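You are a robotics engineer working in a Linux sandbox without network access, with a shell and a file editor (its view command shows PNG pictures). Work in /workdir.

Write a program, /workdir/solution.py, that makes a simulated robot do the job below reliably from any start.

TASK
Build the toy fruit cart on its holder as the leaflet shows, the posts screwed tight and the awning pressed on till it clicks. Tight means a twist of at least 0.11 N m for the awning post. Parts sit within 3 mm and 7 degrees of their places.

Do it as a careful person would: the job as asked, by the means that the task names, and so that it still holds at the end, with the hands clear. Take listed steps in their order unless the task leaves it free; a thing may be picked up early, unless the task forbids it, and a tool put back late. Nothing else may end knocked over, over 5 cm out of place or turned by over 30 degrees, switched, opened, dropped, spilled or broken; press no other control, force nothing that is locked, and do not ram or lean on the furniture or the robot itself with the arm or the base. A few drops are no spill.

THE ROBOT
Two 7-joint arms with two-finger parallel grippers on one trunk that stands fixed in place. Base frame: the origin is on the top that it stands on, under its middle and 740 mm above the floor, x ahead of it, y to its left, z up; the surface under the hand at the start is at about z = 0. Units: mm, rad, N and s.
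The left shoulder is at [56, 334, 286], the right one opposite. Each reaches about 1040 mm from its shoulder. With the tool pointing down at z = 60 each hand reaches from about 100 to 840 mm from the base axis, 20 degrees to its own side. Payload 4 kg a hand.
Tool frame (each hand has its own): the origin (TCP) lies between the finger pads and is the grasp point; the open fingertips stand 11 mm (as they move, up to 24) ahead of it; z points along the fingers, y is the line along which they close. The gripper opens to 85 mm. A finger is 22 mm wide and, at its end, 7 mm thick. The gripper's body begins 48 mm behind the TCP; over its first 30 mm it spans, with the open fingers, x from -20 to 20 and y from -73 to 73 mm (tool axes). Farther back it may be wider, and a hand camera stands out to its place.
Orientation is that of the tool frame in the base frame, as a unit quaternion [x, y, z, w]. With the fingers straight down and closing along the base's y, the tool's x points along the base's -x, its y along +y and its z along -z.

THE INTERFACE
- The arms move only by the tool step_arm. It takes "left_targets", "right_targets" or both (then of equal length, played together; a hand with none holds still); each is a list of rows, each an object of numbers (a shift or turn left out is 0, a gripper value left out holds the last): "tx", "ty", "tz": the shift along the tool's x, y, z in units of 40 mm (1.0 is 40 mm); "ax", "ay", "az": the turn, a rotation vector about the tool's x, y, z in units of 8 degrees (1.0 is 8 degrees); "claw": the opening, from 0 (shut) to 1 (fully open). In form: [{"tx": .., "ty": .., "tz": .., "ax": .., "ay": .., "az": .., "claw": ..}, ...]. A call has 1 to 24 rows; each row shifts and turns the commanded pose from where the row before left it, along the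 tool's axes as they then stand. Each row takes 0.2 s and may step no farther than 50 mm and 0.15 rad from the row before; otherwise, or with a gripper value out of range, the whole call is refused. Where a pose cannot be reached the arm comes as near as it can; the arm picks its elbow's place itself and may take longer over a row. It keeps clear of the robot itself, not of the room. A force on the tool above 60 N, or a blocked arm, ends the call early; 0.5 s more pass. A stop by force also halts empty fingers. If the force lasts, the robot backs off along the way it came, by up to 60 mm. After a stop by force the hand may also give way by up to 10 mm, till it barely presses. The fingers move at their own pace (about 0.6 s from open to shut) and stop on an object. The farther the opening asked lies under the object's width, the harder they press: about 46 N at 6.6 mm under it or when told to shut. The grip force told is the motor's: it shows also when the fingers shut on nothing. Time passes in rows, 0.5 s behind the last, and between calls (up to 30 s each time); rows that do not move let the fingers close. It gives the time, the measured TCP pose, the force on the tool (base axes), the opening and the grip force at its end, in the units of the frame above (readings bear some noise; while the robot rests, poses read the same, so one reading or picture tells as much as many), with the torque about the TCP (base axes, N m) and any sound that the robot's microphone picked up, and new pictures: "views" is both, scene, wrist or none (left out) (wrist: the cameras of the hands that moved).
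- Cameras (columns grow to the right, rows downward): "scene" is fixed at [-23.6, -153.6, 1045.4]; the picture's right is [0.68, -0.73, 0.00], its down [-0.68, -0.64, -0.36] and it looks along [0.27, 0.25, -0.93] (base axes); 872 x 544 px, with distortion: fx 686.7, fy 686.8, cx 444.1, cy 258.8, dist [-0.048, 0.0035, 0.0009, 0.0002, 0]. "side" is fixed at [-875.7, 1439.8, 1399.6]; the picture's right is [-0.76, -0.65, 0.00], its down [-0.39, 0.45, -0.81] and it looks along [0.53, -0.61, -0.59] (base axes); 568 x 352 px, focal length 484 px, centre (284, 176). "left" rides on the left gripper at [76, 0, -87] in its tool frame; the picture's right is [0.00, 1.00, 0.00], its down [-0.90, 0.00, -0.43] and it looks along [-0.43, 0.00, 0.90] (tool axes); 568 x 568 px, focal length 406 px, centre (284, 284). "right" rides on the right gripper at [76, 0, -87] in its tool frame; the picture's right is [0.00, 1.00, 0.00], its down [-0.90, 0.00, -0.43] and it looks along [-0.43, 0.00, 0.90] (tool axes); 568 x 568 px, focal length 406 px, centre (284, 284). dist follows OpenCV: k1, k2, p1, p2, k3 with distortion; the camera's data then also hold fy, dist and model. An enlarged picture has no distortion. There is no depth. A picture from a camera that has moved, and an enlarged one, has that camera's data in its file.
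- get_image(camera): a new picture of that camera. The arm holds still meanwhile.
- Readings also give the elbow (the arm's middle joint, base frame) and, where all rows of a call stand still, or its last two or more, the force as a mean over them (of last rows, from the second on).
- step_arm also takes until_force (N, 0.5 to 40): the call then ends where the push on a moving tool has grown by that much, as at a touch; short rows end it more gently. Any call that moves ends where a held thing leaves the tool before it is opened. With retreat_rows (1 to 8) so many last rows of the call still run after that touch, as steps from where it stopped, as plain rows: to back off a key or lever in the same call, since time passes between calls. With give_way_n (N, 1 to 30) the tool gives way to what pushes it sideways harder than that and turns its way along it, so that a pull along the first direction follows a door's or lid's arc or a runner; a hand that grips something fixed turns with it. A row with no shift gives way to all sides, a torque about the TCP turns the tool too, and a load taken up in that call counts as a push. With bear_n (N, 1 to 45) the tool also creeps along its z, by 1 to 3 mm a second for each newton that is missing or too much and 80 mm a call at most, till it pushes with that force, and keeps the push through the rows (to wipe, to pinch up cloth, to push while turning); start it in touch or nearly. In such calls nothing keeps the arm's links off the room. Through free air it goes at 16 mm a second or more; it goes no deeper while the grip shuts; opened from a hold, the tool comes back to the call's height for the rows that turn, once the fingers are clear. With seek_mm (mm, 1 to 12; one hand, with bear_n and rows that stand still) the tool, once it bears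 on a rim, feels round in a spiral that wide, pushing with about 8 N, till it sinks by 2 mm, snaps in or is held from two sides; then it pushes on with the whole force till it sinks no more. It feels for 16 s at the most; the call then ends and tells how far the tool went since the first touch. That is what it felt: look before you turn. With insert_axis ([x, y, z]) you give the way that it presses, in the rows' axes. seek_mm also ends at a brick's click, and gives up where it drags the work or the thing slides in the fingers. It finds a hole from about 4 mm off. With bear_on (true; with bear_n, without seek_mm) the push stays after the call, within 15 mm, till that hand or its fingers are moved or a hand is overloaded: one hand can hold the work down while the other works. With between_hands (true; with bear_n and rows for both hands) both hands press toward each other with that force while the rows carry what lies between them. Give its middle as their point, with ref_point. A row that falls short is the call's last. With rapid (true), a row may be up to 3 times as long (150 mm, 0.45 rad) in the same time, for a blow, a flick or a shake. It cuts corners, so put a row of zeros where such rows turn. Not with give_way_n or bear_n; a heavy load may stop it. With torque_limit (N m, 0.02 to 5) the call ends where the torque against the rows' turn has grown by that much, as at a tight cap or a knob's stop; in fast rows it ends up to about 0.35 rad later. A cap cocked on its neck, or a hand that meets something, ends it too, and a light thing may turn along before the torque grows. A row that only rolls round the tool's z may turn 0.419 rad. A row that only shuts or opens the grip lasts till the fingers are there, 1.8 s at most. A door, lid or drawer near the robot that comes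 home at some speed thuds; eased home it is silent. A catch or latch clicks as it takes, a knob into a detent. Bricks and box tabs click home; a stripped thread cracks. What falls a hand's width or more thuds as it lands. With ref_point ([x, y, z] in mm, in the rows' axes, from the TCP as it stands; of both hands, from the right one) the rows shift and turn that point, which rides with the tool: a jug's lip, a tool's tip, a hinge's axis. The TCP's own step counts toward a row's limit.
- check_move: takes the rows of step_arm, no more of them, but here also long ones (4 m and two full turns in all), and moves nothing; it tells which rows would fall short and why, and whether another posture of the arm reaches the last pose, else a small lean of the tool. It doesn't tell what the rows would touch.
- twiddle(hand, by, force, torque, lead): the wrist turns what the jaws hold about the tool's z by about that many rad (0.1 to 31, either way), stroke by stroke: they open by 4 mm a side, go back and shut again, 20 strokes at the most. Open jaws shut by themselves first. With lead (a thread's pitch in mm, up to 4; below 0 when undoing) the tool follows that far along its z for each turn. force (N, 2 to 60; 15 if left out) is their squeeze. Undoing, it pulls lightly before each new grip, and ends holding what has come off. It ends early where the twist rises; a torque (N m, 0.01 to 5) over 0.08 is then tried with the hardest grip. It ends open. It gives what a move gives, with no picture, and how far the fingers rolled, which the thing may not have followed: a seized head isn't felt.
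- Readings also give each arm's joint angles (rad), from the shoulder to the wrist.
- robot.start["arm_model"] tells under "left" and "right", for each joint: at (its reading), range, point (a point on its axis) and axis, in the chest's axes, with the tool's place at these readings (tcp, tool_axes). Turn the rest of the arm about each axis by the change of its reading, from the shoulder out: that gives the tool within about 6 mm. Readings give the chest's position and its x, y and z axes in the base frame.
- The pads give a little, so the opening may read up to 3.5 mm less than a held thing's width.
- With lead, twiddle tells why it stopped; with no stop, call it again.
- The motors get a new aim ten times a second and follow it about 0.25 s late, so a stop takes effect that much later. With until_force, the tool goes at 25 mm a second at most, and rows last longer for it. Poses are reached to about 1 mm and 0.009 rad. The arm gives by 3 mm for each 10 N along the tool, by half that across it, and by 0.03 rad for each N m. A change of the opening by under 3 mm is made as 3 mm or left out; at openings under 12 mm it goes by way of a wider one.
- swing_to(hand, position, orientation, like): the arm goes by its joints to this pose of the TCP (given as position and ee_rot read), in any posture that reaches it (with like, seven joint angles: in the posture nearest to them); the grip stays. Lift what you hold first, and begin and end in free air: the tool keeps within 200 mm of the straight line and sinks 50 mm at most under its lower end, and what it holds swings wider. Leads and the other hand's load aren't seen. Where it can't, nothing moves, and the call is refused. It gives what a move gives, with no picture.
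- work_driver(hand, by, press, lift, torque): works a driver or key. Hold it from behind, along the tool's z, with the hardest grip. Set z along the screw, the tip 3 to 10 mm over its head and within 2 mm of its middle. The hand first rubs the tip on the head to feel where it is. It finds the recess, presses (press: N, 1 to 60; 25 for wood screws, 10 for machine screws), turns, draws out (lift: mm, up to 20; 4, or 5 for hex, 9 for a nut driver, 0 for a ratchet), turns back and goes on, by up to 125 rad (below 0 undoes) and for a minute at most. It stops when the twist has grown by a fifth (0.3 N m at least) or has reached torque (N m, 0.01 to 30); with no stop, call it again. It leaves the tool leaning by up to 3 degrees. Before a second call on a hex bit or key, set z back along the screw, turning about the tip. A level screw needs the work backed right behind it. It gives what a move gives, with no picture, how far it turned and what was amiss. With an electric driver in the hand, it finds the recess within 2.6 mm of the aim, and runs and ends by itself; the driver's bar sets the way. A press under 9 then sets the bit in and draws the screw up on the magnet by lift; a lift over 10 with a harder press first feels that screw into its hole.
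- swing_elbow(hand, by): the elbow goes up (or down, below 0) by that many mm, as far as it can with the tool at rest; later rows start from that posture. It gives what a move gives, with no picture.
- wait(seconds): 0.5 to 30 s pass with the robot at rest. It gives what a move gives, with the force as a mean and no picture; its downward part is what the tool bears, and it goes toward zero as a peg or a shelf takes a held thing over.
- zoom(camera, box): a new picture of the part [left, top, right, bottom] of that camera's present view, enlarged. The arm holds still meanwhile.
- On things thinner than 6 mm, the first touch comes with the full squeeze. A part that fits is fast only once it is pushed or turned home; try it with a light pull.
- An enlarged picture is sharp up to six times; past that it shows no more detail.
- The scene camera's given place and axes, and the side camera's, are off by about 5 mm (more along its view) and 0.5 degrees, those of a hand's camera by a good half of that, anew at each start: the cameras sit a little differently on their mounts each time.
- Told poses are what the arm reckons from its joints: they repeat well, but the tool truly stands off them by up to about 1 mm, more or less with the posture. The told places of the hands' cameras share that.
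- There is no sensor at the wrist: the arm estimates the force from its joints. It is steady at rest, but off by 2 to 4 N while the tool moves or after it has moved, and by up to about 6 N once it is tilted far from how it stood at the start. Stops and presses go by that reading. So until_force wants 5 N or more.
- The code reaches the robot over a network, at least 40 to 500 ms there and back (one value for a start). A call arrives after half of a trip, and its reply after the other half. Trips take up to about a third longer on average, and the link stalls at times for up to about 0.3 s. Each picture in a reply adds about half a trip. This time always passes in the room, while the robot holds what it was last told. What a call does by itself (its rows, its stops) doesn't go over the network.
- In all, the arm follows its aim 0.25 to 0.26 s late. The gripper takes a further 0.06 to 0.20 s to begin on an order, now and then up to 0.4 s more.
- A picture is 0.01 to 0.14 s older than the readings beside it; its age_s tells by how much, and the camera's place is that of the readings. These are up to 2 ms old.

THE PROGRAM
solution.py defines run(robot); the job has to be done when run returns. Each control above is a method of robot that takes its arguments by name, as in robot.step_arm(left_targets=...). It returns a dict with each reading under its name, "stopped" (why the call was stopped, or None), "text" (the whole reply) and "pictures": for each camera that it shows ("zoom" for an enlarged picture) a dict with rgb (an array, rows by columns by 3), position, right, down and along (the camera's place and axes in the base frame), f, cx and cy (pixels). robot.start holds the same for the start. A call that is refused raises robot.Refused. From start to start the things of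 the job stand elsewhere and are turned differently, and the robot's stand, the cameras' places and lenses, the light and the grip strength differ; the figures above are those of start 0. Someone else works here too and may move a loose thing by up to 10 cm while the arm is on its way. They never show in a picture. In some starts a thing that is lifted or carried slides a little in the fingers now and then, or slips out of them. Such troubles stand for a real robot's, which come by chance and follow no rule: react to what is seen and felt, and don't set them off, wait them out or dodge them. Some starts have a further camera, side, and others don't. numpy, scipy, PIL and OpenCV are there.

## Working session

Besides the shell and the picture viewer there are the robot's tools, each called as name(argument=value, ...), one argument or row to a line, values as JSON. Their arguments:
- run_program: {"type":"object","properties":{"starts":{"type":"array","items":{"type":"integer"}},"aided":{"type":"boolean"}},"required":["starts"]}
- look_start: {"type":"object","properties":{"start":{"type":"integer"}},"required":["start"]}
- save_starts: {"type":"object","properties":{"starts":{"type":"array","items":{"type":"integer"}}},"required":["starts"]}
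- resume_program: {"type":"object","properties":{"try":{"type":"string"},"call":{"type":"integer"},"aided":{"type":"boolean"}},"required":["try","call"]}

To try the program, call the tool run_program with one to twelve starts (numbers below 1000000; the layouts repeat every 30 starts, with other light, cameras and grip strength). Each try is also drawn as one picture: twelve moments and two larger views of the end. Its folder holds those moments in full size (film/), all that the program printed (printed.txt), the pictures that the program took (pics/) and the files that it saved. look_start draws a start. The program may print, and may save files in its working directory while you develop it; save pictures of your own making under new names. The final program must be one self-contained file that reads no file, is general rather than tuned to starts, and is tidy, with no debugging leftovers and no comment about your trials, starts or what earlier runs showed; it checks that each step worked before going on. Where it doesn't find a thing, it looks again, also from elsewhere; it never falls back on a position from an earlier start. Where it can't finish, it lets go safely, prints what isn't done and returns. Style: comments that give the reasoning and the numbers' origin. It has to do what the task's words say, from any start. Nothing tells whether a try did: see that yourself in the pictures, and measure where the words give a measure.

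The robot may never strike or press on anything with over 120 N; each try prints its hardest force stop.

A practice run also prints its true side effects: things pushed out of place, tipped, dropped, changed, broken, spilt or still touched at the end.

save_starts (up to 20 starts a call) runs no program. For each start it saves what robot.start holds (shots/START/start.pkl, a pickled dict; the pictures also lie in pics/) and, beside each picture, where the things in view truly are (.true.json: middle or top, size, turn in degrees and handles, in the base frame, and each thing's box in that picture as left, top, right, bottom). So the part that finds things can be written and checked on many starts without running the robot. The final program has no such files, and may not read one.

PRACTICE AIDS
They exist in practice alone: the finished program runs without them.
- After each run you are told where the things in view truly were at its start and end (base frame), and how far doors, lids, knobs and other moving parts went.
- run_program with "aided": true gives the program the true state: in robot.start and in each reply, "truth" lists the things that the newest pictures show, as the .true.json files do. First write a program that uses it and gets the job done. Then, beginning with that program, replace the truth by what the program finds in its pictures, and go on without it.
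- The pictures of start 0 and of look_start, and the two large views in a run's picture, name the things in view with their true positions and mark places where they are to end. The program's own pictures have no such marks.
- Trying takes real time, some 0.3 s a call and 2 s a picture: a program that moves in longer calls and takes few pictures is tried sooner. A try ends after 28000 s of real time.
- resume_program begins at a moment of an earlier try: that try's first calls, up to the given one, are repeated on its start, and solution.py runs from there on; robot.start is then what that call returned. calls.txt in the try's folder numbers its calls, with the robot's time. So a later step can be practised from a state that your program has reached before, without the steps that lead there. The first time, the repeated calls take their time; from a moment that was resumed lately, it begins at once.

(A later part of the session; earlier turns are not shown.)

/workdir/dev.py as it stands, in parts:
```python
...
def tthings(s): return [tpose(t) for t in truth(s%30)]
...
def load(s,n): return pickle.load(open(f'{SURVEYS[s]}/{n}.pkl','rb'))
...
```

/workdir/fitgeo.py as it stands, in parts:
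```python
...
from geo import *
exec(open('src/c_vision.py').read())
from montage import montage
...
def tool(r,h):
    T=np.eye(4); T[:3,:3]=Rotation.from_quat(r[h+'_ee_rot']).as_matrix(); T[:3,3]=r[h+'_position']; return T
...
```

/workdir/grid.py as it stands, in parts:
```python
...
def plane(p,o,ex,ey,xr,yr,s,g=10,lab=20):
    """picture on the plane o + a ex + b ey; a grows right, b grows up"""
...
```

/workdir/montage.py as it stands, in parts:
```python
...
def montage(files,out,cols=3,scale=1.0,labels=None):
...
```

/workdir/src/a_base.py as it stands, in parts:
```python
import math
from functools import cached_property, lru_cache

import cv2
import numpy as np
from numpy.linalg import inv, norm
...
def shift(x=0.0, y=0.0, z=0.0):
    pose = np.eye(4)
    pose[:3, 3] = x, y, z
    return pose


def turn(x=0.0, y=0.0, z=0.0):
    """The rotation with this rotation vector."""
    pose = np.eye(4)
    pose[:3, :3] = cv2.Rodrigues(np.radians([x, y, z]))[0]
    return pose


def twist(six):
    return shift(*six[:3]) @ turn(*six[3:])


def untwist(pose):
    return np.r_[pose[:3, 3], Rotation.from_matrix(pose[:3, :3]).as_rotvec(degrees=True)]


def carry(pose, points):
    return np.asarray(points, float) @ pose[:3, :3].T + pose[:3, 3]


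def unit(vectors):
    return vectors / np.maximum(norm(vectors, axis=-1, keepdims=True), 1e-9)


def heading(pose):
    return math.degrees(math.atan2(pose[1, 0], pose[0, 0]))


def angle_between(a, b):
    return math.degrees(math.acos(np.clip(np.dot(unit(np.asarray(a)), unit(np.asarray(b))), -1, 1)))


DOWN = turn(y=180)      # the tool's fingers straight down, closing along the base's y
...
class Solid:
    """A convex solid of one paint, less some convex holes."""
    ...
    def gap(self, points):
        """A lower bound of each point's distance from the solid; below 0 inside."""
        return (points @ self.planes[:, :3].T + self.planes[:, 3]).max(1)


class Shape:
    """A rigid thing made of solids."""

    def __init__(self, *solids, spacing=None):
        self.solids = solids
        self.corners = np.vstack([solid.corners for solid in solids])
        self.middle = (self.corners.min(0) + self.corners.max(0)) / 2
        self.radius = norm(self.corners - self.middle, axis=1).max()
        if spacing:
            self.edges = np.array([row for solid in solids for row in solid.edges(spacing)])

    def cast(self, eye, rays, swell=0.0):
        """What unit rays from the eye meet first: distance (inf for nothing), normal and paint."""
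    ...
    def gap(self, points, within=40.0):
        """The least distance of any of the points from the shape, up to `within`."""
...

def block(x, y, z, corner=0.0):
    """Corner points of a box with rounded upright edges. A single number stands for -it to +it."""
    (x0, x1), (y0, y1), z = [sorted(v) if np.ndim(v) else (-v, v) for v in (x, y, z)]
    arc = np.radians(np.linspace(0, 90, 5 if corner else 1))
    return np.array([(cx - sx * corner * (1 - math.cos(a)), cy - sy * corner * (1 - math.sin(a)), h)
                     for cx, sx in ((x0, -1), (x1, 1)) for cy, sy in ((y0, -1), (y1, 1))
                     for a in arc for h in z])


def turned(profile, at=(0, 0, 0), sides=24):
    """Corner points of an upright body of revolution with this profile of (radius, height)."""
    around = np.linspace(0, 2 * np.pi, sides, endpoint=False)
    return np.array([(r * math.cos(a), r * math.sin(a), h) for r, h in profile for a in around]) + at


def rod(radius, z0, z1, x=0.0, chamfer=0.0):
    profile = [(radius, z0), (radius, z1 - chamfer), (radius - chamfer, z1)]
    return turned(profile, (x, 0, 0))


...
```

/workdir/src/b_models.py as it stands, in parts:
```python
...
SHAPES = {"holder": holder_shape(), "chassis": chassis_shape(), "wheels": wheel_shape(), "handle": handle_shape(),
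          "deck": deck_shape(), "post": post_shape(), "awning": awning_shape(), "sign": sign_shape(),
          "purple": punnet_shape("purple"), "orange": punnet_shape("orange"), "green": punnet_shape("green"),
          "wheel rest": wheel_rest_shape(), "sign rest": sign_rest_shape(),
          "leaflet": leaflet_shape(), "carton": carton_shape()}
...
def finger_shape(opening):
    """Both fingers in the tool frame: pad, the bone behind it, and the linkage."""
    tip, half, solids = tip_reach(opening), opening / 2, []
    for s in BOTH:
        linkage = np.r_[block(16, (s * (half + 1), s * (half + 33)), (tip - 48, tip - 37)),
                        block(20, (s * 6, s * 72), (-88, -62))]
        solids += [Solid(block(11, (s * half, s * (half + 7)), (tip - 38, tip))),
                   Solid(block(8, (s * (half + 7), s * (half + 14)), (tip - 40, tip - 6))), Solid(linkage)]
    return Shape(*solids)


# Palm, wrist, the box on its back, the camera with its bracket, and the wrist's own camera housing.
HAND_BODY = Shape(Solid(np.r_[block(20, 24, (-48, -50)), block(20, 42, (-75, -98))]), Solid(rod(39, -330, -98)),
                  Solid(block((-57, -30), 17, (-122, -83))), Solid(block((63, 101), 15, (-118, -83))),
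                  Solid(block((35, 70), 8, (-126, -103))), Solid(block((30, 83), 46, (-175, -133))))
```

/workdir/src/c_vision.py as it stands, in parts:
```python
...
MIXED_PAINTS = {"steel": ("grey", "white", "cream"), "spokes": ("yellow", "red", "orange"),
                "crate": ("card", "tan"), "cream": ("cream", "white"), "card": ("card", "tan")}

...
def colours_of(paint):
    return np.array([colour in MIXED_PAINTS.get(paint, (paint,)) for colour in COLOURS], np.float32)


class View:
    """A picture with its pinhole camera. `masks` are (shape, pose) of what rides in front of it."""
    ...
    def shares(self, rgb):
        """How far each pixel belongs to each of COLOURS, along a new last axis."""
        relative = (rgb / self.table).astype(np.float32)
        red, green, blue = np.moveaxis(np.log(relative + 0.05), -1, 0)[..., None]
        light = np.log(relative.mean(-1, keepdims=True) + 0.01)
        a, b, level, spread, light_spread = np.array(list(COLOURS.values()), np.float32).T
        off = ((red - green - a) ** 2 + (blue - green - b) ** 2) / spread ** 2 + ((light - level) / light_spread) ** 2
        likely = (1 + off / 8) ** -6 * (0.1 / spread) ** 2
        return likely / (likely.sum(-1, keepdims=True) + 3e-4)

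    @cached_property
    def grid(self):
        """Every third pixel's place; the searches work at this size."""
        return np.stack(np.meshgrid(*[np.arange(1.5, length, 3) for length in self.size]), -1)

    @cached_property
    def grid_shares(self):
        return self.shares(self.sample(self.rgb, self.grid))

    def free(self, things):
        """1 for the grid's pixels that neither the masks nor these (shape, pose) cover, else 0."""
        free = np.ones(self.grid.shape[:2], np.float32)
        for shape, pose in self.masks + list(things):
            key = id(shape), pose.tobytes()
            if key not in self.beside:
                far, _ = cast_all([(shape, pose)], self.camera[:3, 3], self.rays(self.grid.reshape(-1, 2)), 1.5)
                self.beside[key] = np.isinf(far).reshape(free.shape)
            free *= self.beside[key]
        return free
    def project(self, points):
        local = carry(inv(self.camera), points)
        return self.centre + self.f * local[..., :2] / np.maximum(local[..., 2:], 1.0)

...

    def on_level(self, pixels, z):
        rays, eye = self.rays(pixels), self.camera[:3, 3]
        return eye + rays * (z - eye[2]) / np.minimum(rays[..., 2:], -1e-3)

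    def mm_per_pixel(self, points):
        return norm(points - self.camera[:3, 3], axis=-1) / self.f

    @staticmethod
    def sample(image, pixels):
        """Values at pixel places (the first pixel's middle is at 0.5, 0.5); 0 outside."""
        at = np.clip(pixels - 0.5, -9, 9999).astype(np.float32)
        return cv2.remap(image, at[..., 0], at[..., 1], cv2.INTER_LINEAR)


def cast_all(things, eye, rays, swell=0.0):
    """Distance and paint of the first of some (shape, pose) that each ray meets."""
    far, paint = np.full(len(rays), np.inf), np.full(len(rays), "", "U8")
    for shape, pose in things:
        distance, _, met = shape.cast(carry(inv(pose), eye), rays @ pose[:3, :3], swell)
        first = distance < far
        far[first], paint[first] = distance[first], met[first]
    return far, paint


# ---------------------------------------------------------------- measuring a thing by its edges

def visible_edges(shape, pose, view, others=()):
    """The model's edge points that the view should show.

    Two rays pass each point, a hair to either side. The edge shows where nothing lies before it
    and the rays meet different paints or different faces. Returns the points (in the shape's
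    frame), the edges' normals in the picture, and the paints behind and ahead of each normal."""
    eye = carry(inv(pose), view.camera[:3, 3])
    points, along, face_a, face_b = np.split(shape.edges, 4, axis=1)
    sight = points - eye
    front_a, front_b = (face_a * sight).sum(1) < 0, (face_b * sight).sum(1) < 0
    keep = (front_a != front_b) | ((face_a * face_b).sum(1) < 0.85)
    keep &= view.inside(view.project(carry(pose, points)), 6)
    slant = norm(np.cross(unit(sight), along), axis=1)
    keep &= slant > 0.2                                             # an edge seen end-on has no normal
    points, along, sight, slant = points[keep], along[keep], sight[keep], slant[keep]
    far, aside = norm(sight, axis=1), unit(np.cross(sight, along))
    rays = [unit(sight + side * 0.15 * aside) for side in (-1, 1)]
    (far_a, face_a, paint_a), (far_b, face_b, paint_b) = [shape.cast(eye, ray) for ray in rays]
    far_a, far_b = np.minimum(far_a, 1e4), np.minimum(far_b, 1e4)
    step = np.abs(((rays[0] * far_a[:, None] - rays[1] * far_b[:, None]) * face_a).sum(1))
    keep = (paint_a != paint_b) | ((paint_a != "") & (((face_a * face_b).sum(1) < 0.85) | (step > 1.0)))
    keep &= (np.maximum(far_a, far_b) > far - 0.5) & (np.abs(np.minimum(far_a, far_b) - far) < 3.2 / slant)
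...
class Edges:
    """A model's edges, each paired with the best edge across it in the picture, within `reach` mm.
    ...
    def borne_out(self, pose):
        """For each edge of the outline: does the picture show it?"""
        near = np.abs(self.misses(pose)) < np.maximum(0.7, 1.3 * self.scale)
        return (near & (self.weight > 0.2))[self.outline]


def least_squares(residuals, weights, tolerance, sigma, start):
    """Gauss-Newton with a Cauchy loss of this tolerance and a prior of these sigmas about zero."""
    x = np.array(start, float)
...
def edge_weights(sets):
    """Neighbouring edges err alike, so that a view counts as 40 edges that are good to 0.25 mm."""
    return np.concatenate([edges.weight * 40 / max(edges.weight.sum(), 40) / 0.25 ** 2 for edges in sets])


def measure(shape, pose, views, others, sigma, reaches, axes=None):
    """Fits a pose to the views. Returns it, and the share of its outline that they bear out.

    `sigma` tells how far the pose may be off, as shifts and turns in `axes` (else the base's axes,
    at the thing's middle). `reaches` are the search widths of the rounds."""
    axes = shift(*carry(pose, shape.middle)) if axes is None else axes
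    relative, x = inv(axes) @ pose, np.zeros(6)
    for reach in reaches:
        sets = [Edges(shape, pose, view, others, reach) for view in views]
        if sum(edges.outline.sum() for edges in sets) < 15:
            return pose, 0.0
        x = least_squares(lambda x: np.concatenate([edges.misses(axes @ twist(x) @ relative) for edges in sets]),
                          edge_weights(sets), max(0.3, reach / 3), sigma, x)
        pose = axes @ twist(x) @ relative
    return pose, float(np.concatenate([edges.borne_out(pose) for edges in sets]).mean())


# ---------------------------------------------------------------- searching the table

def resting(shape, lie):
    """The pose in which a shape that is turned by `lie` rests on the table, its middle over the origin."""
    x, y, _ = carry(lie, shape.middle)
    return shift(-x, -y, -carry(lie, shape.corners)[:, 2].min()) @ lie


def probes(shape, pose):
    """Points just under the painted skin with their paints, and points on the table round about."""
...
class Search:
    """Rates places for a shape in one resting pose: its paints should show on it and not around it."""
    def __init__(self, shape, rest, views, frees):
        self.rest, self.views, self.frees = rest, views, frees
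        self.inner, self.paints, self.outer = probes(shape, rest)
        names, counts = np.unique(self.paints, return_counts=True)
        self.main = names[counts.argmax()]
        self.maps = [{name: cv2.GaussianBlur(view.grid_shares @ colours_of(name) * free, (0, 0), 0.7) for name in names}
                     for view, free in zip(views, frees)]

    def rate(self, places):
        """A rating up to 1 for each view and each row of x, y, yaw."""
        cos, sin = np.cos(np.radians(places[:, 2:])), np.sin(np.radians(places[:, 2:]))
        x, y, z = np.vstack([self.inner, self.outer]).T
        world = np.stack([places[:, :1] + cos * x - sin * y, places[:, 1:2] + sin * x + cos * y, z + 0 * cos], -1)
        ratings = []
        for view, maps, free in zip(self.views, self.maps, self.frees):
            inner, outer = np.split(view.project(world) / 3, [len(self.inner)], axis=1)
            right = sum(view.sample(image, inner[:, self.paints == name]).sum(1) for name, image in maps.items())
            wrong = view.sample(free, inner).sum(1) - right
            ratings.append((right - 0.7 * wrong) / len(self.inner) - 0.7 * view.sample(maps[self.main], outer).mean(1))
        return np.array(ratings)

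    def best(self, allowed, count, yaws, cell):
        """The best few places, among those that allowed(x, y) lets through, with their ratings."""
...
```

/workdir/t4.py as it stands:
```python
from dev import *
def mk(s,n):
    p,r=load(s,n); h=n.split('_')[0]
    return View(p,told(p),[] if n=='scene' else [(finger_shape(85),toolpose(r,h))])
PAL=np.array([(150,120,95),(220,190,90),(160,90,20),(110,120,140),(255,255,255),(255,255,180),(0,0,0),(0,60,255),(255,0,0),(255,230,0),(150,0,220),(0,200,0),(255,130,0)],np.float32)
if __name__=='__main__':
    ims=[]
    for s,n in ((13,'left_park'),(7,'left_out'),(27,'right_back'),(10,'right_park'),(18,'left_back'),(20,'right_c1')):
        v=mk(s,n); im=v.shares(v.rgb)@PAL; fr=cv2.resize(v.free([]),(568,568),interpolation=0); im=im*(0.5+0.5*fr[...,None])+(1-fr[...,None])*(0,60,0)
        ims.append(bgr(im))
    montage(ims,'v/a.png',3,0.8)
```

View /workdir/v/a.png

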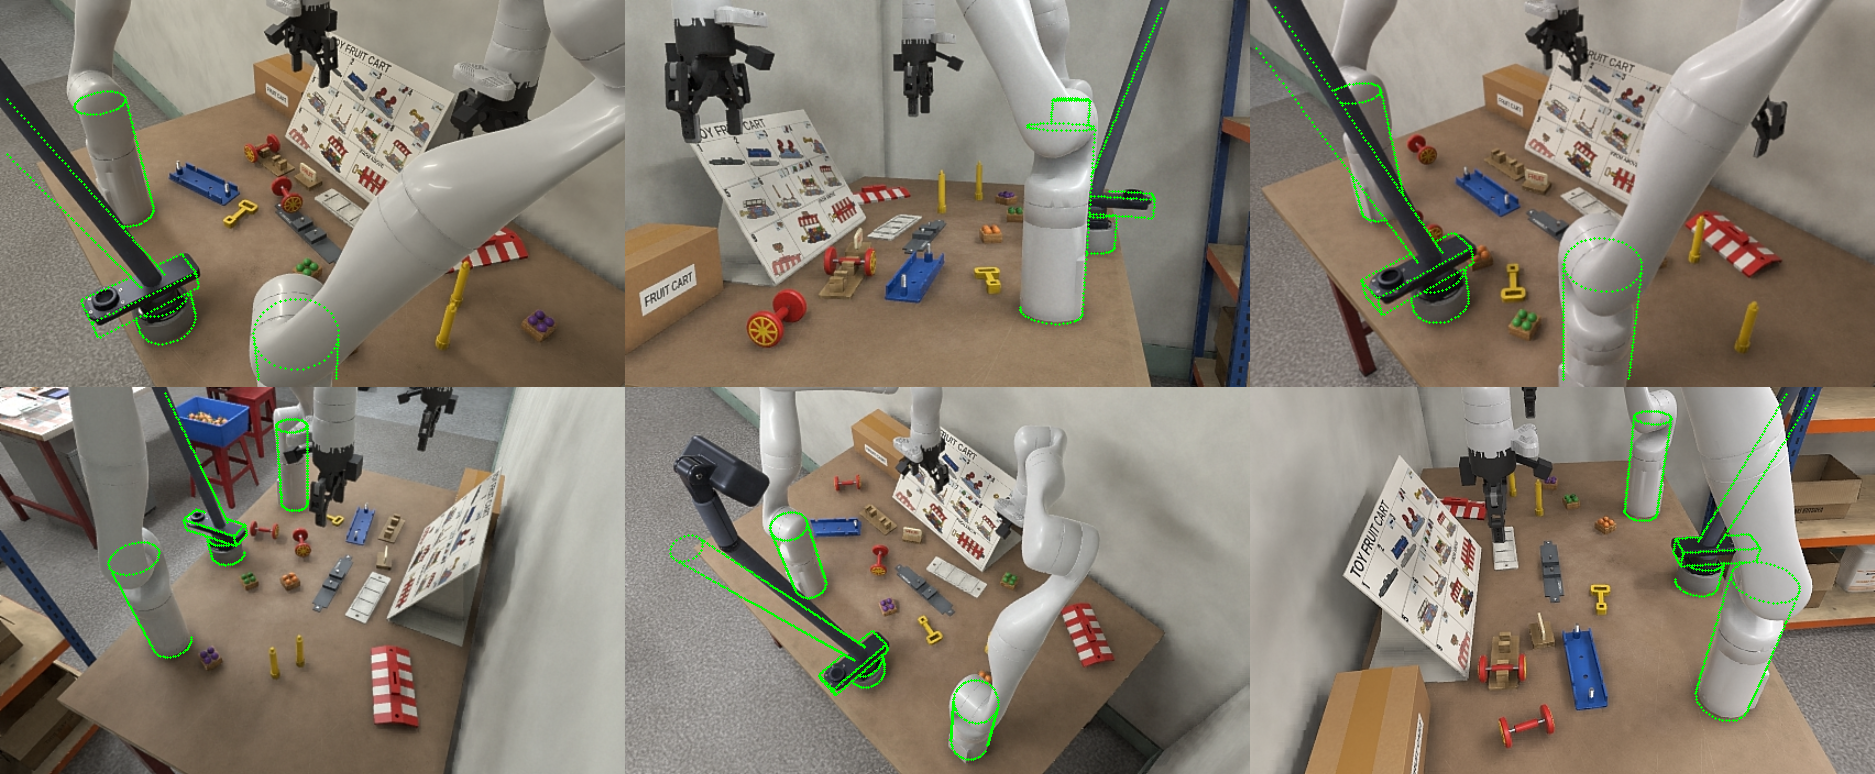

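```bash
cd /workdir && python3 - <<'E'
s=open('src/a_base.py').read()
s=s.replace('''    def __init__(self, *solids, spacing=None):
        self.solids = solids
''','''    def __init__(self, *solids, spacing=6):
        self.solids, self.spacing = solids, spacing
''')
s=s.replace('''        if spacing:
            self.edges = np.array([row for solid in solids for row in solid.edges(spacing)])
''','''
    @cached_property
    def edges(self):
        return np.array([row for solid in self.solids for row in solid.edges(self.spacing)])

    @cached_property
    def skin(self):
        """Corners and edge points, thinned out, for telling distances."""
        points = np.vstack([self.corners, self.edges[:, :3]])
        return points[np.unique((points / max(3, self.spacing)).round(), axis=0, return_index=True)[1]]
''')
s=s.replace('''def block(x, y, z, corner=0.0):''','''def clearance(these, those, within=30.0):
    """The least distance between two lists of (shape, pose), up to `within`; below 0 where they overlap."""
    for a, pose_a in these:
        for b, pose_b in those:
            if norm(carry(pose_a, a.middle) - carry(pose_b, b.middle)) < a.radius + b.radius + within:
                within = a.gap(carry(inv(pose_a) @ pose_b, b.skin), within)
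                within = b.gap(carry(inv(pose_b) @ pose_a, a.skin), within)
                if within < -5:
                    return within
    return within


def block(x, y, z, corner=0.0):''')
s=s.replace('''def carry(pose, points):''','''def lifted(pose, by):
    return shift(z=by) @ pose


def distance(a, b):
    """How far apart two poses are, in mm and in degrees."""
    return norm(a[:3, 3] - b[:3, 3]), norm(untwist(inv(a) @ b)[3:])


def carry(pose, points):''')
open('src/a_base.py','w').write(s)
s=open('src/c_vision.py').read()
s=s.replace('''        distance, _, met = shape.cast(carry(inv(pose), eye), rays @ pose[:3, :3], swell)
        first = distance < far
        far[first], paint[first] = distance[first], met[first]''','''        length, _, met = shape.cast(carry(inv(pose), eye), rays @ pose[:3, :3], swell)
        first = length < far
        far[first], paint[first] = length[first], met[first]''')
a=s.index('def measure('); b=s.index('# ---------------------------------------------------------------- searching')
s=s[:a]+'''class Fit(NamedTuple):
    pose: np.ndarray
    share: float        # of the outline, that the pictures bear out
    score: float        # how closely all edges match: tells a thing from its near twin


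def measure(shape, pose, views, others, sigma, reaches, axes=None):
    """Fits a pose to the views.

    `sigma` tells how far the pose may be off, as shifts and turns in `axes` (else the base's axes,
    at the thing's middle). `reaches` are the search widths of the rounds."""
    axes = shift(*carry(pose, shape.middle)) if axes is None else axes
    relative, x = inv(axes) @ pose, np.zeros(6)
    for reach in reaches:
        sets = [Edges(shape, pose, view, others, reach) for view in views]
        if sum(edges.outline.sum() for edges in sets) < 15:
            return Fit(pose, 0.0, 0.0)
        x = least_squares(lambda x: np.concatenate([edges.misses(axes @ twist(x) @ relative) for edges in sets]),
                          edge_weights(sets), max(0.3, reach / 3), sigma, x)
        pose = axes @ twist(x) @ relative
    return Fit(pose, np.concatenate([edges.borne_out(pose) for edges in sets]).mean(),
               np.concatenate([edges.closeness(pose) for edges in sets]).mean())


def calibrate(shape, pose, views, others):
    """Finds how a hand's camera truly sits, from views of one thing on the table from several sides.

    The mount's error turns with the hand while the thing stays, which tells the two apart.
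    Corrects the views' cameras. Returns the correction, in the camera's axes, and the thing's pose."""
    told, x = [view.camera for view in views], np.zeros(12)

    def arrange(x):
        for view, camera in zip(views, told):
            view.camera = camera @ twist(x[:6])
        return pose @ twist(x[6:])

    def misses(x):
        place = arrange(x)
        return np.concatenate([edges.misses(place) for edges in sets])

    for reach in (10, 6, 3, 1.5, 1):
        sets = [Edges(shape, arrange(x), view, others, reach) for view in views]
        x = least_squares(misses, edge_weights(sets), max(0.3, reach / 3),
                          (3, 3, 5, 0.3, 0.3, 0.3, 20, 20, 0.3, 0.1, 0.1, 10), x)
    return twist(x[:6]), arrange(x)


'''+s[b:]
s=s.replace('''        return (near & (self.weight > 0.2))[self.outline]
''','''        return (near & (self.weight > 0.2))[self.outline]

    def closeness(self, pose):
        return self.weight * np.exp(-(self.misses(pose) / np.maximum(0.4, 0.7 * self.scale)) ** 2)
''')
open('src/c_vision.py','w').write(s)
s=open('src/a_base.py').read()
s=s.replace("from functools import cached_property, lru_cache\n","from functools import cached_property, lru_cache\nfrom itertools import product\nfrom typing import NamedTuple\n")
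open('src/a_base.py','w').write(s)
s=open('src/b_models.py').read()
s=s.replace('''    return Shape(*solids)


# Palm''','''    return Shape(*solids, spacing=3)


# Palm''')
s=s.rstrip('\n')[:-1]+''', spacing=10)

# The robot's mast: its foot, the bracket on it, and the pole that leans back.
MAST = Shape(Solid(rod(50, 0, 75)), Solid(block((-115, 62), 28, (75, 112))),
             Solid(np.r_[turned([(22, 110)], (-3, 0, 0)), turned([(22, 760)], (-155, 0, 0))]), spacing=10)

# An arm's base with its shoulder; and the upper arm, which stands upright while that arm is parked.
COLUMN = Shape(Solid(rod(48, 0, 190)), Solid(turned([(48, 190), (72, 240), (72, 335), (58, 400)])), spacing=10)
PARKED_ARM = Shape(Solid(rod(70, 380, 760)), spacing=15)
'''
open('src/b_models.py','w').write(s)
E
cat > src/d_arm.py <<'E'
# ---------------------------------------------------------------- an arm

class Trouble(Exception):
    """A step went otherwise than planned. It may be tried again."""


def camera_of(picture):
    camera = shift(*picture["position"])
    camera[:3, :3] = Rotation.from_matrix(np.c_[picture["right"], picture["down"], picture["along"]]).as_matrix()
    return camera


class Arm:
    """One arm with its hand and camera. It is always used elbow up, in the upright plane through its base."""

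    def __init__(self, robot, name):
        self.robot, self.name, self.side = robot, name, 1 if name == "left" else -1
        model = robot.start["arm_model"][name]
        joints = np.array(model["point"])
        self.shoulder = np.r_[joints[0, :2], joints[1, 2]] + robot.start["chest position"]
        self.upper, self.fore = norm(joints[3] - joints[1]), norm(joints[5] - joints[3])
        self.hand = norm(model["tcp"] - joints[5])
        self.limits = np.array(model["range"])
        self.correction = np.eye(4)     # from the camera's told place to its true one
        self.calibrated = False
        self.table_colour = None
        self.held, self.grip = None, None   # the thing in the fingers, and its pose in the tool frame
        self.read(robot.start)

    def read(self, reply):
        self.pose = shift(*reply[self.name + "_position"])
        self.pose[:3, :3] = Rotation.from_quat(reply[self.name + "_ee_rot"]).as_matrix()
        self.opening = float(reply[self.name + "_gripper_width"])
        self.force = np.array(reply[self.name + "_contact_force"])
        if self.held:
            self.held.pose = self.pose @ self.grip
        return reply

    def parts(self, pose, opening=None):
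        """(shape, pose) of all that moves with the tool."""
        fingers = finger_shape(round(float(np.clip(self.opening if opening is None else opening, 0, 85))))
        return [(fingers, pose), (HAND_BODY, pose)] + ([(self.held.shape, pose @ self.grip)] if self.held else [])

    # -- reach

    def posture(self, pose):
        """The joint angles (rad) for a tool pose, or None where one is too near its limit."""
        wrist = pose[:3, 3] - self.hand * pose[:3, 2] - self.shoulder
        bearing = math.atan2(wrist[1], wrist[0])
        cosine = (wrist @ wrist - self.upper ** 2 - self.fore ** 2) / (2 * self.upper * self.fore)
        if not -1 < cosine < math.cos(0.36):        # an arm that is all but straight is clumsy
            return None
        elbow = math.acos(cosine)
        shoulder = (math.atan2(norm(wrist[:2]), wrist[2])
                    - math.atan2(self.fore * math.sin(elbow), self.upper + self.fore * cosine))
        forearm = turn(z=math.degrees(bearing)) @ turn(y=math.degrees(shoulder + elbow))
        swivel, bend, roll = Rotation.from_matrix(forearm[:3, :3].T @ pose[:3, :3]).as_euler("ZYZ")
        angles = np.array([-self.side * bearing, shoulder, 0, elbow, self.side * swivel, bend,
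                           self.side * roll % (2 * math.pi) - math.pi])
        margin = np.array([0.1, 0.1, 0, 0.06, 0.1, 0.08, 0.14])
        inside = np.all((angles > self.limits[:, 0] + margin) & (angles < self.limits[:, 1] - margin))
        return angles if inside and bend > 0.2 and abs(swivel) < 1.5 else None

    def reaches(self, *poses):
        return all(self.posture(pose) is not None for pose in poses)

    def polar(self, pose):
        """The wrist's bearing, radius and height from the shoulder, and the tool's lean (2) and roll.

        Straight lines in these keep the wrist off the base and the last joint off its stop."""
        wrist = pose[:3, 3] - self.hand * pose[:3, 2] - self.shoulder
        bearing = math.degrees(math.atan2(wrist[1], wrist[0]))
        local = turn(z=-bearing) @ pose
        lean = unit(np.cross((0, 0, -1), local[:3, 2])) * angle_between((0, 0, -1), local[:3, 2])
        roll = heading(turn(*-lean) @ local @ inv(DOWN)) % 360
        return np.array([bearing, norm(wrist[:2]), wrist[2], lean[0], lean[1], roll])

    def from_polar(self, polar):
        bearing, radius, height, lean_x, lean_y, roll = polar
        return (shift(*self.shoulder) @ turn(z=bearing) @ shift(radius, 0, height) @ turn(lean_x, lean_y)
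                @ turn(z=roll) @ DOWN @ shift(z=self.hand))

    def raised(self, pose, z):
        """The pose with its TCP at this height, drawn in where the arm is too short for that."""
        polar = self.polar(lifted(pose, z - pose[2, 3]))
        polar[1] = min(polar[1], math.sqrt(max((self.upper + self.fore - 17) ** 2 - polar[2] ** 2, 1)))
        return self.from_polar(polar)

    def arc(self, start, goal):
        """Poses from start to goal, round the arm's base, each a row's length from the last."""
        a, b = self.polar(start), self.polar(goal)
        coarse = [self.from_polar(a + (b - a) * share) for share in np.linspace(0, 1, 9)]
        mm, degrees = 8 * np.max([distance(p, q) for p, q in zip(coarse, coarse[1:])], 0)
        count = math.ceil(max(mm / 36, degrees / 7.5, 1e-3))
        return [self.from_polar(a + (b - a) * (k + 1) / count) for k in range(count)]

    # -- moves

    def play(self, poses, opening=None, look=False, **options):
        """Moves through the poses, a row each. The rows start from where the tool is measured to be."""
        rows = [dict(zip(("tx", "ty", "tz", "ax", "ay", "az"),
                         (untwist(inv(a) @ b) / (40, 40, 40, 8, 8, 8)).tolist()))
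                for a, b in zip([self.pose] + poses, poses)]
        if opening is not None:
            rows[0]["claw"] = float(np.clip(opening / 85, 0, 1))
        if look:
            rows += [{"tx": 0.0}]       # lets the arm come to rest, as the picture is older than the readings
        while True:
            some, rows = rows[:24], rows[24:]
            reply = self.read(self.robot.step_arm(**{self.name + "_targets": some}, **options,
                                                  views="wrist" if look and not rows else "none"))
            if reply["stopped"] or not rows:
                return reply

    def line(self, goal, step=20.0, **options):
        """Moves straight to the goal, in rows of at most `step` mm."""
        mm, degrees = distance(self.pose, goal)
        count, way = math.ceil(max(mm / step, degrees / 4, 1e-3)), untwist(inv(self.pose) @ goal)
        return self.play([self.pose @ twist(way * (k + 1) / count) for k in range(count)], **options)

    def settle(self, goal, within=0.3):
        """The joints stick, so that short steps fall short: asks again for what is missing."""
        for _ in range(4):
            mm, degrees = distance(self.pose, goal)
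            if mm < 2 * within and norm((goal - self.pose)[:2, 3]) < within and degrees < within:
                break
            self.line(goal)

    def open_to(self, opening):
        return self.play([self.pose], opening)

    def swing(self, goal):
        """Goes by the joints, which also brings the elbow back into the arm's plane."""
        self.read(self.robot.swing_to(hand=self.name, position=goal[:3, 3].tolist(), like=self.posture(goal).tolist(),
                                      orientation=Rotation.from_matrix(goal[:3, :3]).as_quat().tolist()))

    def view(self, reply=None):
        """The hand's picture from this reply, or else a new one."""
        if not reply or self.name not in (reply.get("pictures") or {}):
            reply = self.robot.get_image(camera=self.name)
        picture = reply["pictures"][self.name]
        return View(picture, camera_of(picture) @ self.correction, self.parts(self.pose)[:1])
E
cat > src/e_world.py <<'E'
# ---------------------------------------------------------------- what is where

# The things to find, in the order of the search: how many there are, and after how many degrees each looks the same.
# Large and plain things come first, as they hide or mimic the others.
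INVENTORY = {"leaflet": (1, 360), "awning": (1, 180), "chassis": (1, 180), "wheels": (2, 180), "post": (2, 15),
             "handle": (1, 360), "purple": (1, 180), "orange": (1, 180), "green": (1, 180), "deck": (1, 180),
             "holder": (1, 180), "sign": (1, 180), "carton": (1, 180), "sign rest": (1, 180), "wheel rest": (1, 180)}
SCENERY = ("leaflet", "carton", "sign rest", "wheel rest")

# Turns about the upright after which a thing looks nearly the same, but would not fit.
NEAR_TWINS = {"holder": 180, "chassis": 180, "purple": 90, "orange": 90, "green": 90}


class Thing:
    def __init__(self, name, pose):
        self.name, self.shape, self.pose = name, SHAPES[name], pose
        self.on_cart = name == "holder"

    @property
    def middle(self):
        return carry(self.pose, self.shape.middle)

    @property
    def top(self):
        return carry(self.pose, self.shape.corners)[:, 2].max()

    def put(self, pose):
        """Round things look the same when rolled; their frames are kept unrolled."""
        if self.name == "wheels":
            pose = pose @ turn(y=math.degrees(math.atan2(pose[2, 0], pose[2, 2])))
        self.pose = pose


class World:
    def __init__(self, arms):
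        self.things, self.walls = [], []
        self.low, self.high = np.array([-100.0, -750.0]), np.array([800.0, 750.0])      # the table's corners
        self.columns = {arm: shift(*arm.shoulder[:2]) for arm in arms}

    def named(self, name):
        return [thing for thing in self.things if thing.name == name]

    def seen(self, *without):
        """(shape, pose) of what may show in a picture."""
        return ([(thing.shape, thing.pose) for thing in self.things if thing not in without]
                + [(MAST, np.eye(4))] + [(COLUMN, pose) for pose in self.columns.values()])

    def obstacles(self, arm, *without):
        parked = [(PARKED_ARM, pose) for other, pose in self.columns.items() if other is not arm]
        return self.seen(arm.held, *without) + parked + self.walls

    def on_table(self, x, y, margin=10.0):
        return (x > self.low[0] + margin) & (x < self.high[0] - margin) & (y > self.low[1] + margin) & (y < self.high[1] - margin)

    def find_table(self, views):
        """The table is the largest patch of its brown. Walls may stand right at its far edge and its ends."""
        cell = 10
        xs, ys = np.arange(-300, 1100, cell), np.arange(-1000, 1000, cell)
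        points = np.stack(np.meshgrid(xs, ys, [0.0], indexing="ij"), -1)[:, :, 0]
        brown = np.max([view.sample(view.grid_shares @ colours_of("wood") * view.free(()), view.project(points) / 3)
                        for view in views], 0)
        brown = cv2.morphologyEx((brown > 0.6).astype(np.uint8), cv2.MORPH_OPEN, np.ones((3, 3)))
        _, labels = cv2.connectedComponents(brown)
        top = labels == np.bincount(labels[brown > 0]).argmax()
        xs, ys = xs[top.sum(1) > 0.2 * top.sum(1).max()], ys[top.sum(0) > 0.2 * top.sum(0).max()]
        self.low, self.high = np.array([xs[0], ys[0]], float), np.array([xs[-1], ys[-1]], float)
        (x0, y0), (x1, y1), up = self.low, self.high, (0, 1200)
        self.walls = [(Shape(Solid(points), spacing=400), np.eye(4))
                      for points in (block((x1, x1 + 300), (y0, y1), up), block((x0, x1), (y0 - 300, y0), up),
                                     block((x0, x1), (y1, y1 + 300), up))]

    def look_for(self, name, views, count=1, without=(), near=None, within=np.inf):
        """Poses at which the views show such a thing, the best first. What is known already is left out."""
        shape, others = SHAPES[name], self.seen(*without)
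        frees = [view.free(others) for view in views]

        def allowed(x, y):
            return self.on_table(x, y) & (near is None or np.hypot(x - near[0], y - near[1]) < within)

        found = []
        search = Search(shape, resting(shape, np.eye(4)), views, frees)
        for pose, ratings in search.best(allowed, count + 3, np.arange(0, INVENTORY[name][1], 15), max(8, shape.radius / 8)):
            view = views[np.argmax(ratings / np.sqrt([view.mm_per_pixel(pose[:3, 3]) for view in views]))]
            fit = measure(shape, pose, [view], others, (15, 15, 3, 1, 1, 15), (max(8, shape.radius / 10), 4, 2))
            found.append((ratings.max() + fit.share, fit.pose))
        poses = []
        for worth, pose in sorted(found, key=lambda entry: -entry[0]):
            if worth > 0.9 and all(norm((pose - other)[:2, 3]) > 20 for other in poses):
                poses.append(pose)
        return poses[:count]

    def take_stock(self, views):
        """Looks for all that is not known yet. Returns the names of the kit's parts that are still missing."""
        for name, (count, _) in INVENTORY.items():
            missing = count - len(self.named(name))
            for pose in self.look_for(name, views, missing) if missing else ():
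                self.things.append(Thing(name, pose))
        return [name for name, (count, _) in INVENTORY.items() if name not in SCENERY and len(self.named(name)) < count]
E
sed -i 's/"card": ("card", "tan")}/"card": ("card", "tan"),\n                "wood": ("table", "tan")}/' src/c_vision.py
cat > t5.py <<'E'
from t4 import *
class R: pass
for s in map(int,sys.argv[1:]):
    t0=time.time(); rb=R(); rb.start=pickle.load(open(f'shots/{s}/start.pkl','rb'))
    W=World([Arm(rb,'left'),Arm(rb,'right')])
    views=[mk(s,n) for n in ('scene','left_park','left_back','left_out','right_park','right_back','right_out')]
    W.find_table(views); miss=W.take_stock(views); T=tthings(s)
    txt=''
    for t in W.things:
        tt=[P for n,P in T if n==t.name]
        if tt:
            e=min([(norm(P[:2,3]-t.pose[:2,3]),(heading(t.pose)-heading(P)+45)%90-45 if t.name!='post' else 0) for P in tt])
            if e[0]>7 or abs(e[1])>3: txt+=f' {t.name} e{e[0]:.0f}/{e[1]:.0f}'
        else: txt+=f' {t.name}@{t.pose[:3,3].round()}{heading(t.pose):.0f}'
    print(s,W.low,W.high,'leaflet',W.named('leaflet')[0].pose[:2,3].round(),len(W.things),'missing',miss,txt,f'{time.time()-t0:.0f}s')
E
python3 t5.py 13 1 7 10 & python3 t5.py 18 20 27 > /tmp/o; wait; cat /tmp/o
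```

```text
13 [-160. -550.] [630. 660.] leaflet [510. 156.] 17 missing []  green e10/-0 holder@[243.  29.   2.]90 sign e371/-2 carton@[552. 521.   2.]92 wheel rest@[324. 330.   3.]90 8sTraceback (most recent call last):
  File "/workdir/t5.py", line 15, in <module>
    print(s,W.low,W.high,'leaflet',W.named('leaflet')[0].pose[:2,3].round(),len(W.things),'missing',miss,txt,f'{time.time()-t0:.0f}s')
                                   ~~~~~~~~~~~~~~~~~~^^^
IndexError: list index out of range
Traceback (most recent call last):
  File "/workdir/t5.py", line 15, in <module>
    print(s,W.low,W.high,'leaflet',W.named('leaflet')[0].pose[:2,3].round(),len(W.things),'missing',miss,txt,f'{time.time()-t0:.0f}s')
                                   ~~~~~~~~~~~~~~~~~~^^^
IndexError: list index out of range
```

```bash
cd /workdir && python3 - <<'E'
s=open('src/c_vision.py').read()
a=s.index('    def rate(self, places):'); 
s=s[:a]+'''    @staticmethod
    def spread(points, places):
        """The points as they would lie for each row of x, y, yaw."""
        cos, sin = np.cos(np.radians(places[:, 2:])), np.sin(np.radians(places[:, 2:]))
        x, y, z = points.T
        return np.stack([places[:, :1] + cos * x - sin * y, places[:, 1:2] + sin * x + cos * y, z + 0 * cos], -1)

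    def rate(self, places):
        """A rating up to 1 for each view and each place."""
        world, ratings = self.spread(np.vstack([self.inner, self.outer]), places), []
        for view, maps, free in zip(self.views, self.maps, self.frees):
            inner, outer = np.split(view.project(world) / 3, [len(self.inner)], axis=1)
            right = sum(view.sample(image, inner[:, self.paints == name]).sum(1) for name, image in maps.items())
            wrong = view.sample(free, inner).sum(1) - right
            ratings.append((right - 0.7 * wrong) / len(self.inner) - 0.7 * view.sample(maps[self.main], outer).mean(1))
        return np.array(ratings)

    def total(self, places):
        """A view in which something unknown stands before the thing must not outvote the others."""
        return np.maximum(self.rate(places), -0.1).sum(0)

    def best(self, allowed, count, yaws, cell):
        """The best few poses with their ratings, among those whose every point allowed(points) lets through."""
        level = self.inner[:, 2].mean()
        seeds = np.vstack([view.on_level(view.grid[maps[self.main] > 0.5], level)
                           for view, maps in zip(self.views, self.maps)])
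        cells = np.unique((seeds[allowed(seeds), :2] / cell).round(), axis=0)
        cells = np.unique(np.vstack([cells + step for step in ((0, 0), (1, 0), (-1, 0), (0, 1), (0, -1))]), axis=0)
        places = np.vstack([np.c_[cells * cell, np.full(len(cells), yaw)] for yaw in yaws])
        places = places[allowed(self.spread(self.extremes, places)).all(1)]
        if not len(places):
            return []
        total = np.concatenate([self.total(rows) for rows in np.array_split(places, 1 + len(places) // 2000)])
        moves, found = np.array(list(product(range(-2, 3), repeat=3))), []
        while len(found) < count and total.max() > 0.1:
            place = places[total.argmax()]
            total[norm(places[:, :2] - place[:2], axis=1) < 2.5 * cell] = 0
            for fine in (0.4, 0.15):
                rows = place + moves * fine * (cell, cell, 15)
                place = rows[self.total(rows).argmax()]
            found.append((shift(*place[:2]) @ turn(z=place[2]) @ self.rest, self.rate(place[None])[:, 0]))
        return found
'''
s=s.replace('''        self.inner, self.paints, self.outer = probes(shape, rest)
''','''        self.inner, self.paints, self.outer = probes(shape, rest)
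        corners = carry(rest, shape.corners)
        self.extremes = 0.75 * corners[(corners @ np.array([(1, 1, 0), (1, -1, 0), (-1, 1, 0), (-1, -1, 0)]).T).argmax(0)]
''')
open('src/c_vision.py','w').write(s)
s=open('src/e_world.py').read()
a=s.index('    def on_table('); b=s.index('    def find_table')
s=s[:a]+'''    def on_table(self, points, margin=0.0):
        return np.all((points[..., :2] > self.low + margin) & (points[..., :2] < self.high - margin), axis=-1)

'''+s[b:]
s=s.replace('''        def allowed(x, y):
            return self.on_table(x, y) & (near is None or np.hypot(x - near[0], y - near[1]) < within)
''','''        def allowed(points):
            return self.on_table(points) & (near is None or norm(points[..., :2] - near[:2], axis=-1) < within + shape.radius)
''')
s=s.replace('''            found.append((ratings.max() + fit.share, fit.pose))
''','''            found.append((ratings.max() + fit.share, fit.pose))
            DEBUG and print("   ", name, fit.pose[:3, 3].round(), round(heading(fit.pose)), ratings.round(2), round(fit.share, 2))
''')
s="DEBUG = False\n"+s
open('src/e_world.py','w').write(s)
E
sed -i 's/^for s in map/import dev; dev.DEBUG=bool(os.environ.get("D"))\nfor s in map/' t5.py
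D=1 python3 t5.py 13 1 | grep -v "chassis\|awning\|deck\|holder  *\[\|post\|wheels" & python3 t5.py 7 10 18 20 27 > /tmp/o; wait; cat /tmp/o
```

```text
    leaflet [510. 156.   8.] -92 [0.41 0.26 0.21 0.16 0.26 0.04 0.05] 0.87
    leaflet [405. 139.   0.] 83 [0.55 0.2  0.06 0.24 0.08 0.1  0.02] 0.15
    leaflet [518.  67.  -0.] -90 [ 0.21  0.14  0.16  0.14  0.16  0.08 -0.05] 0.19
    leaflet [532. 228.  -6.] -90 [ 0.22  0.22  0.14  0.21  0.16 -0.   -0.07] 0.06
    handle [183. -52.  -7.] 5 [0.45 0.32 0.4  0.   0.02 0.15 0.53] 0.91
    purple [ 194. -137.    4.] 81 [0.3  0.51 0.64 0.   0.41 0.57 0.74] 0.55
    orange [ 166. -367.    8.] 121 [0.36 0.   0.   0.   0.52 0.53 0.3 ] 0.66
    green [ 249. -299.   14.] 132 [ 0.4  -0.02  0.    0.    0.58  0.64  0.54] 0.54
    sign [505. 540.  -3.] 94 [0.31 0.18 0.   0.36 0.   0.   0.  ] 0.68
    sign [468. 672. -10.] 33 [0.38 0.   0.   0.48 0.   0.   0.  ] 0.36
    sign [258. 671.  -5.] 18 [0.24 0.   0.   0.4  0.   0.   0.  ] 0.14
    sign [500. 530.  -5.] 90 [0.31 0.22 0.   0.31 0.   0.   0.  ] 0.58
    carton [552. 521.   2.] 92 [ 0.47  0.37 -0.    0.11  0.    0.    0.  ] 0.8
    carton [555. 422.  -0.] 92 [ 0.2   0.38 -0.    0.1   0.    0.    0.  ] 0.51
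    carton [540. 394.   2.] 85 [ 0.27  0.17 -0.    0.13 -0.    0.    0.  ] 0.2
    carton [538. 485.   3.] 92 [ 0.29  0.22 -0.    0.11  0.    0.    0.  ] 0.0
    sign rest [325. 308.  23.] 90 [ 0.47  0.48  0.15 -0.12 -0.42  0.    0.  ] 0.45
    sign rest [365. 197.   1.] 96 [ 0.03  0.34  0.44  0.38 -0.68  0.    0.  ] 0.96
    sign rest [320. 364.  -1.] 90 [ 0.35  0.48 -0.38 -0.44 -0.53  0.    0.  ] 0.48
    sign rest [324. 313.   4.] 74 [ 0.41  0.42 -0.01 -0.24 -0.58  0.    0.  ] 0.16
    wheel rest [324. 330.   3.] 90 [ 0.62  0.79  0.01 -0.18 -0.52  0.    0.  ] 1.0
    wheel rest [325. 317.   6.] 90 [ 0.43  0.55 -0.02 -0.2  -0.48  0.    0.  ] 0.6
    wheel rest [325. 345.   5.] 90 [ 0.45  0.54 -0.25 -0.36 -0.52  0.    0.  ] 0.63
13 [-160. -550.] [630. 660.] leaflet [510. 156.] 17 missing []  green e10/-0 holder@[243.  29.   2.]90 sign e371/-2 carton@[552. 521.   2.]92 wheel rest@[324. 330.   3.]90 7s
    leaflet [410. -20.  -4.] 73 [ 0.48  0.34 -0.01  0.37  0.17  0.01  0.1 ] 0.03
    leaflet [471. -30.  -4.] 92 [ 0.34  0.4  -0.05  0.46  0.15 -0.05 -0.05] 0.05
    leaflet [ 463. -315.   -9.] 96 [ 0.29  0.21  0.01  0.32  0.17  0.01 -0.03] 0.0
    leaflet [570. 122.  -0.] -90 [0.35 0.26 0.03 0.24 0.18 0.01 0.01] 0.96
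    handle [108.  67.  -4.] 120 [ 0.43 -0.    0.4   0.61 -0.    0.07  0.01] 0.92
    handle [109. -39.  -8.] -117 [-0.06 -0.    0.16  0.26 -0.   -0.24 -0.28] 0.21
    purple [ 370. -198.   -0.] 164 [0.38 0.45 0.   0.   0.61 0.66 0.64] 0.73
    orange [  98. -172.   -3.] 95 [ 0.48 -0.    0.29  0.    0.2   0.19  0.24] 0.51
    green [ 216. -246.   -2.] 22 [ 0.45 -0.08  0.    0.    0.64  0.55  0.53] 0.69
    sign [ 134. -587.    5.] 169 [0.21 0.   0.   0.   0.   0.   0.5 ] 0.08
    sign [ 109. -587.   -1.] 170 [0.32 0.   0.   0.   0.   0.   0.32] 0.1
    sign [506. 582.  17.] 19 [-0.71  0.    0.    0.71  0.    0.    0.  ] 0.24
    sign [   8. -564.    1.] 175 [ 0.56  0.    0.    0.    0.   -0.    0.  ] 0.26
    carton [601. 425.  -0.] 92 [ 0.34  0.29  0.    0.   -0.    0.    0.  ] 0.75
    carton [602. 411.  -0.] 92 [ 0.32  0.26  0.   -0.02 -0.    0.    0.  ] 0.52
    carton [599. 471.   2.] 92 [ 0.28  0.25  0.   -0.01 -0.    0.    0.  ] 0.88
    carton [610. 377.  -8.] 91 [ 0.29  0.2   0.   -0.01 -0.    0.    0.  ] 0.56
    sign rest [374. 243.  23.] 90 [ 0.51  0.34  0.5   0.42 -0.51  0.    0.  ] 0.58
    sign rest [374. 258.  21.] 90 [ 0.42  0.33  0.33  0.34 -0.62  0.    0.  ] 0.49
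    sign rest [371. 305.  30.] 90 [ 0.37  0.4   0.14  0.14 -0.55  0.    0.  ] 0.38
    sign rest [408. 110.  -1.] 73 [ 0.18  0.15  0.37  0.3  -0.41 -0.17  0.  ] 0.95
    wheel rest [373. 281.  -0.] 90 [ 0.59  0.7   0.35  0.38 -0.58  0.    0.  ] 0.97
    wheel rest [373. 260.   1.] 90 [ 0.4   0.46  0.28  0.32 -0.58  0.    0.  ] 0.61
    wheel rest [374. 291.   1.] 90 [ 0.44  0.52  0.1   0.14 -0.61  0.    0.  ] 0.59
    wheel rest [374. 234.  -4.] 90 [ 0.16  0.19  0.19  0.19 -0.52  0.    0.  ] 0.53
1 [-110. -600.] [670. 600.] leaflet [570. 122.] 17 missing []  holder@[292. -22.  -7.]90 sign e482/36 6s
7 [ -60. -550.] [730. 650.] leaflet [611. 151.] 16 missing ['sign']  holder@[348.  32.   1.]90 carton e98/0 sign rest e186/-4 8s
10 [-110. -530.] [680. 700.] leaflet [556. 190.] 17 missing []  leaflet e20/-0 orange e24/-2 green e8/1 holder@[292.  78.  -7.]90 sign e461/-38 carton@[600. 570.   0.]92 6sTraceback (most recent call last):
  File "/workdir/t5.py", line 16, in <module>
    print(s,W.low,W.high,'leaflet',W.named('leaflet')[0].pose[:2,3].round(),len(W.things),'missing',miss,txt,f'{time.time()-t0:.0f}s')
                                   ~~~~~~~~~~~~~~~~~~^^^
IndexError: list index out of range
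```

```bash
cd /workdir && cat > t10.py <<'E'
from t7 import *
ims=[]
for s in (1,7):
  P=[P for n,P in tthings(s) if n=='sign'][0]
  for n in ('scene','left_park','left_back','left_out','right_back'):
    v=mk(s,n); q=v.project(carry(P,SHAPES['sign'].corners)); c=q.mean(0).astype(int)
    if not v.inside(c,40): continue
    a=v.rgb[c[1]-40:c[1]+40,c[0]-40:c[0]+40]; ims.append(np.vstack([bgr(a),bgr(v.shares(a)@PAL)]))
montage(ims,'v/a.png',10,2.2)
E
python3 t10.py
```

```text
(no output)
```

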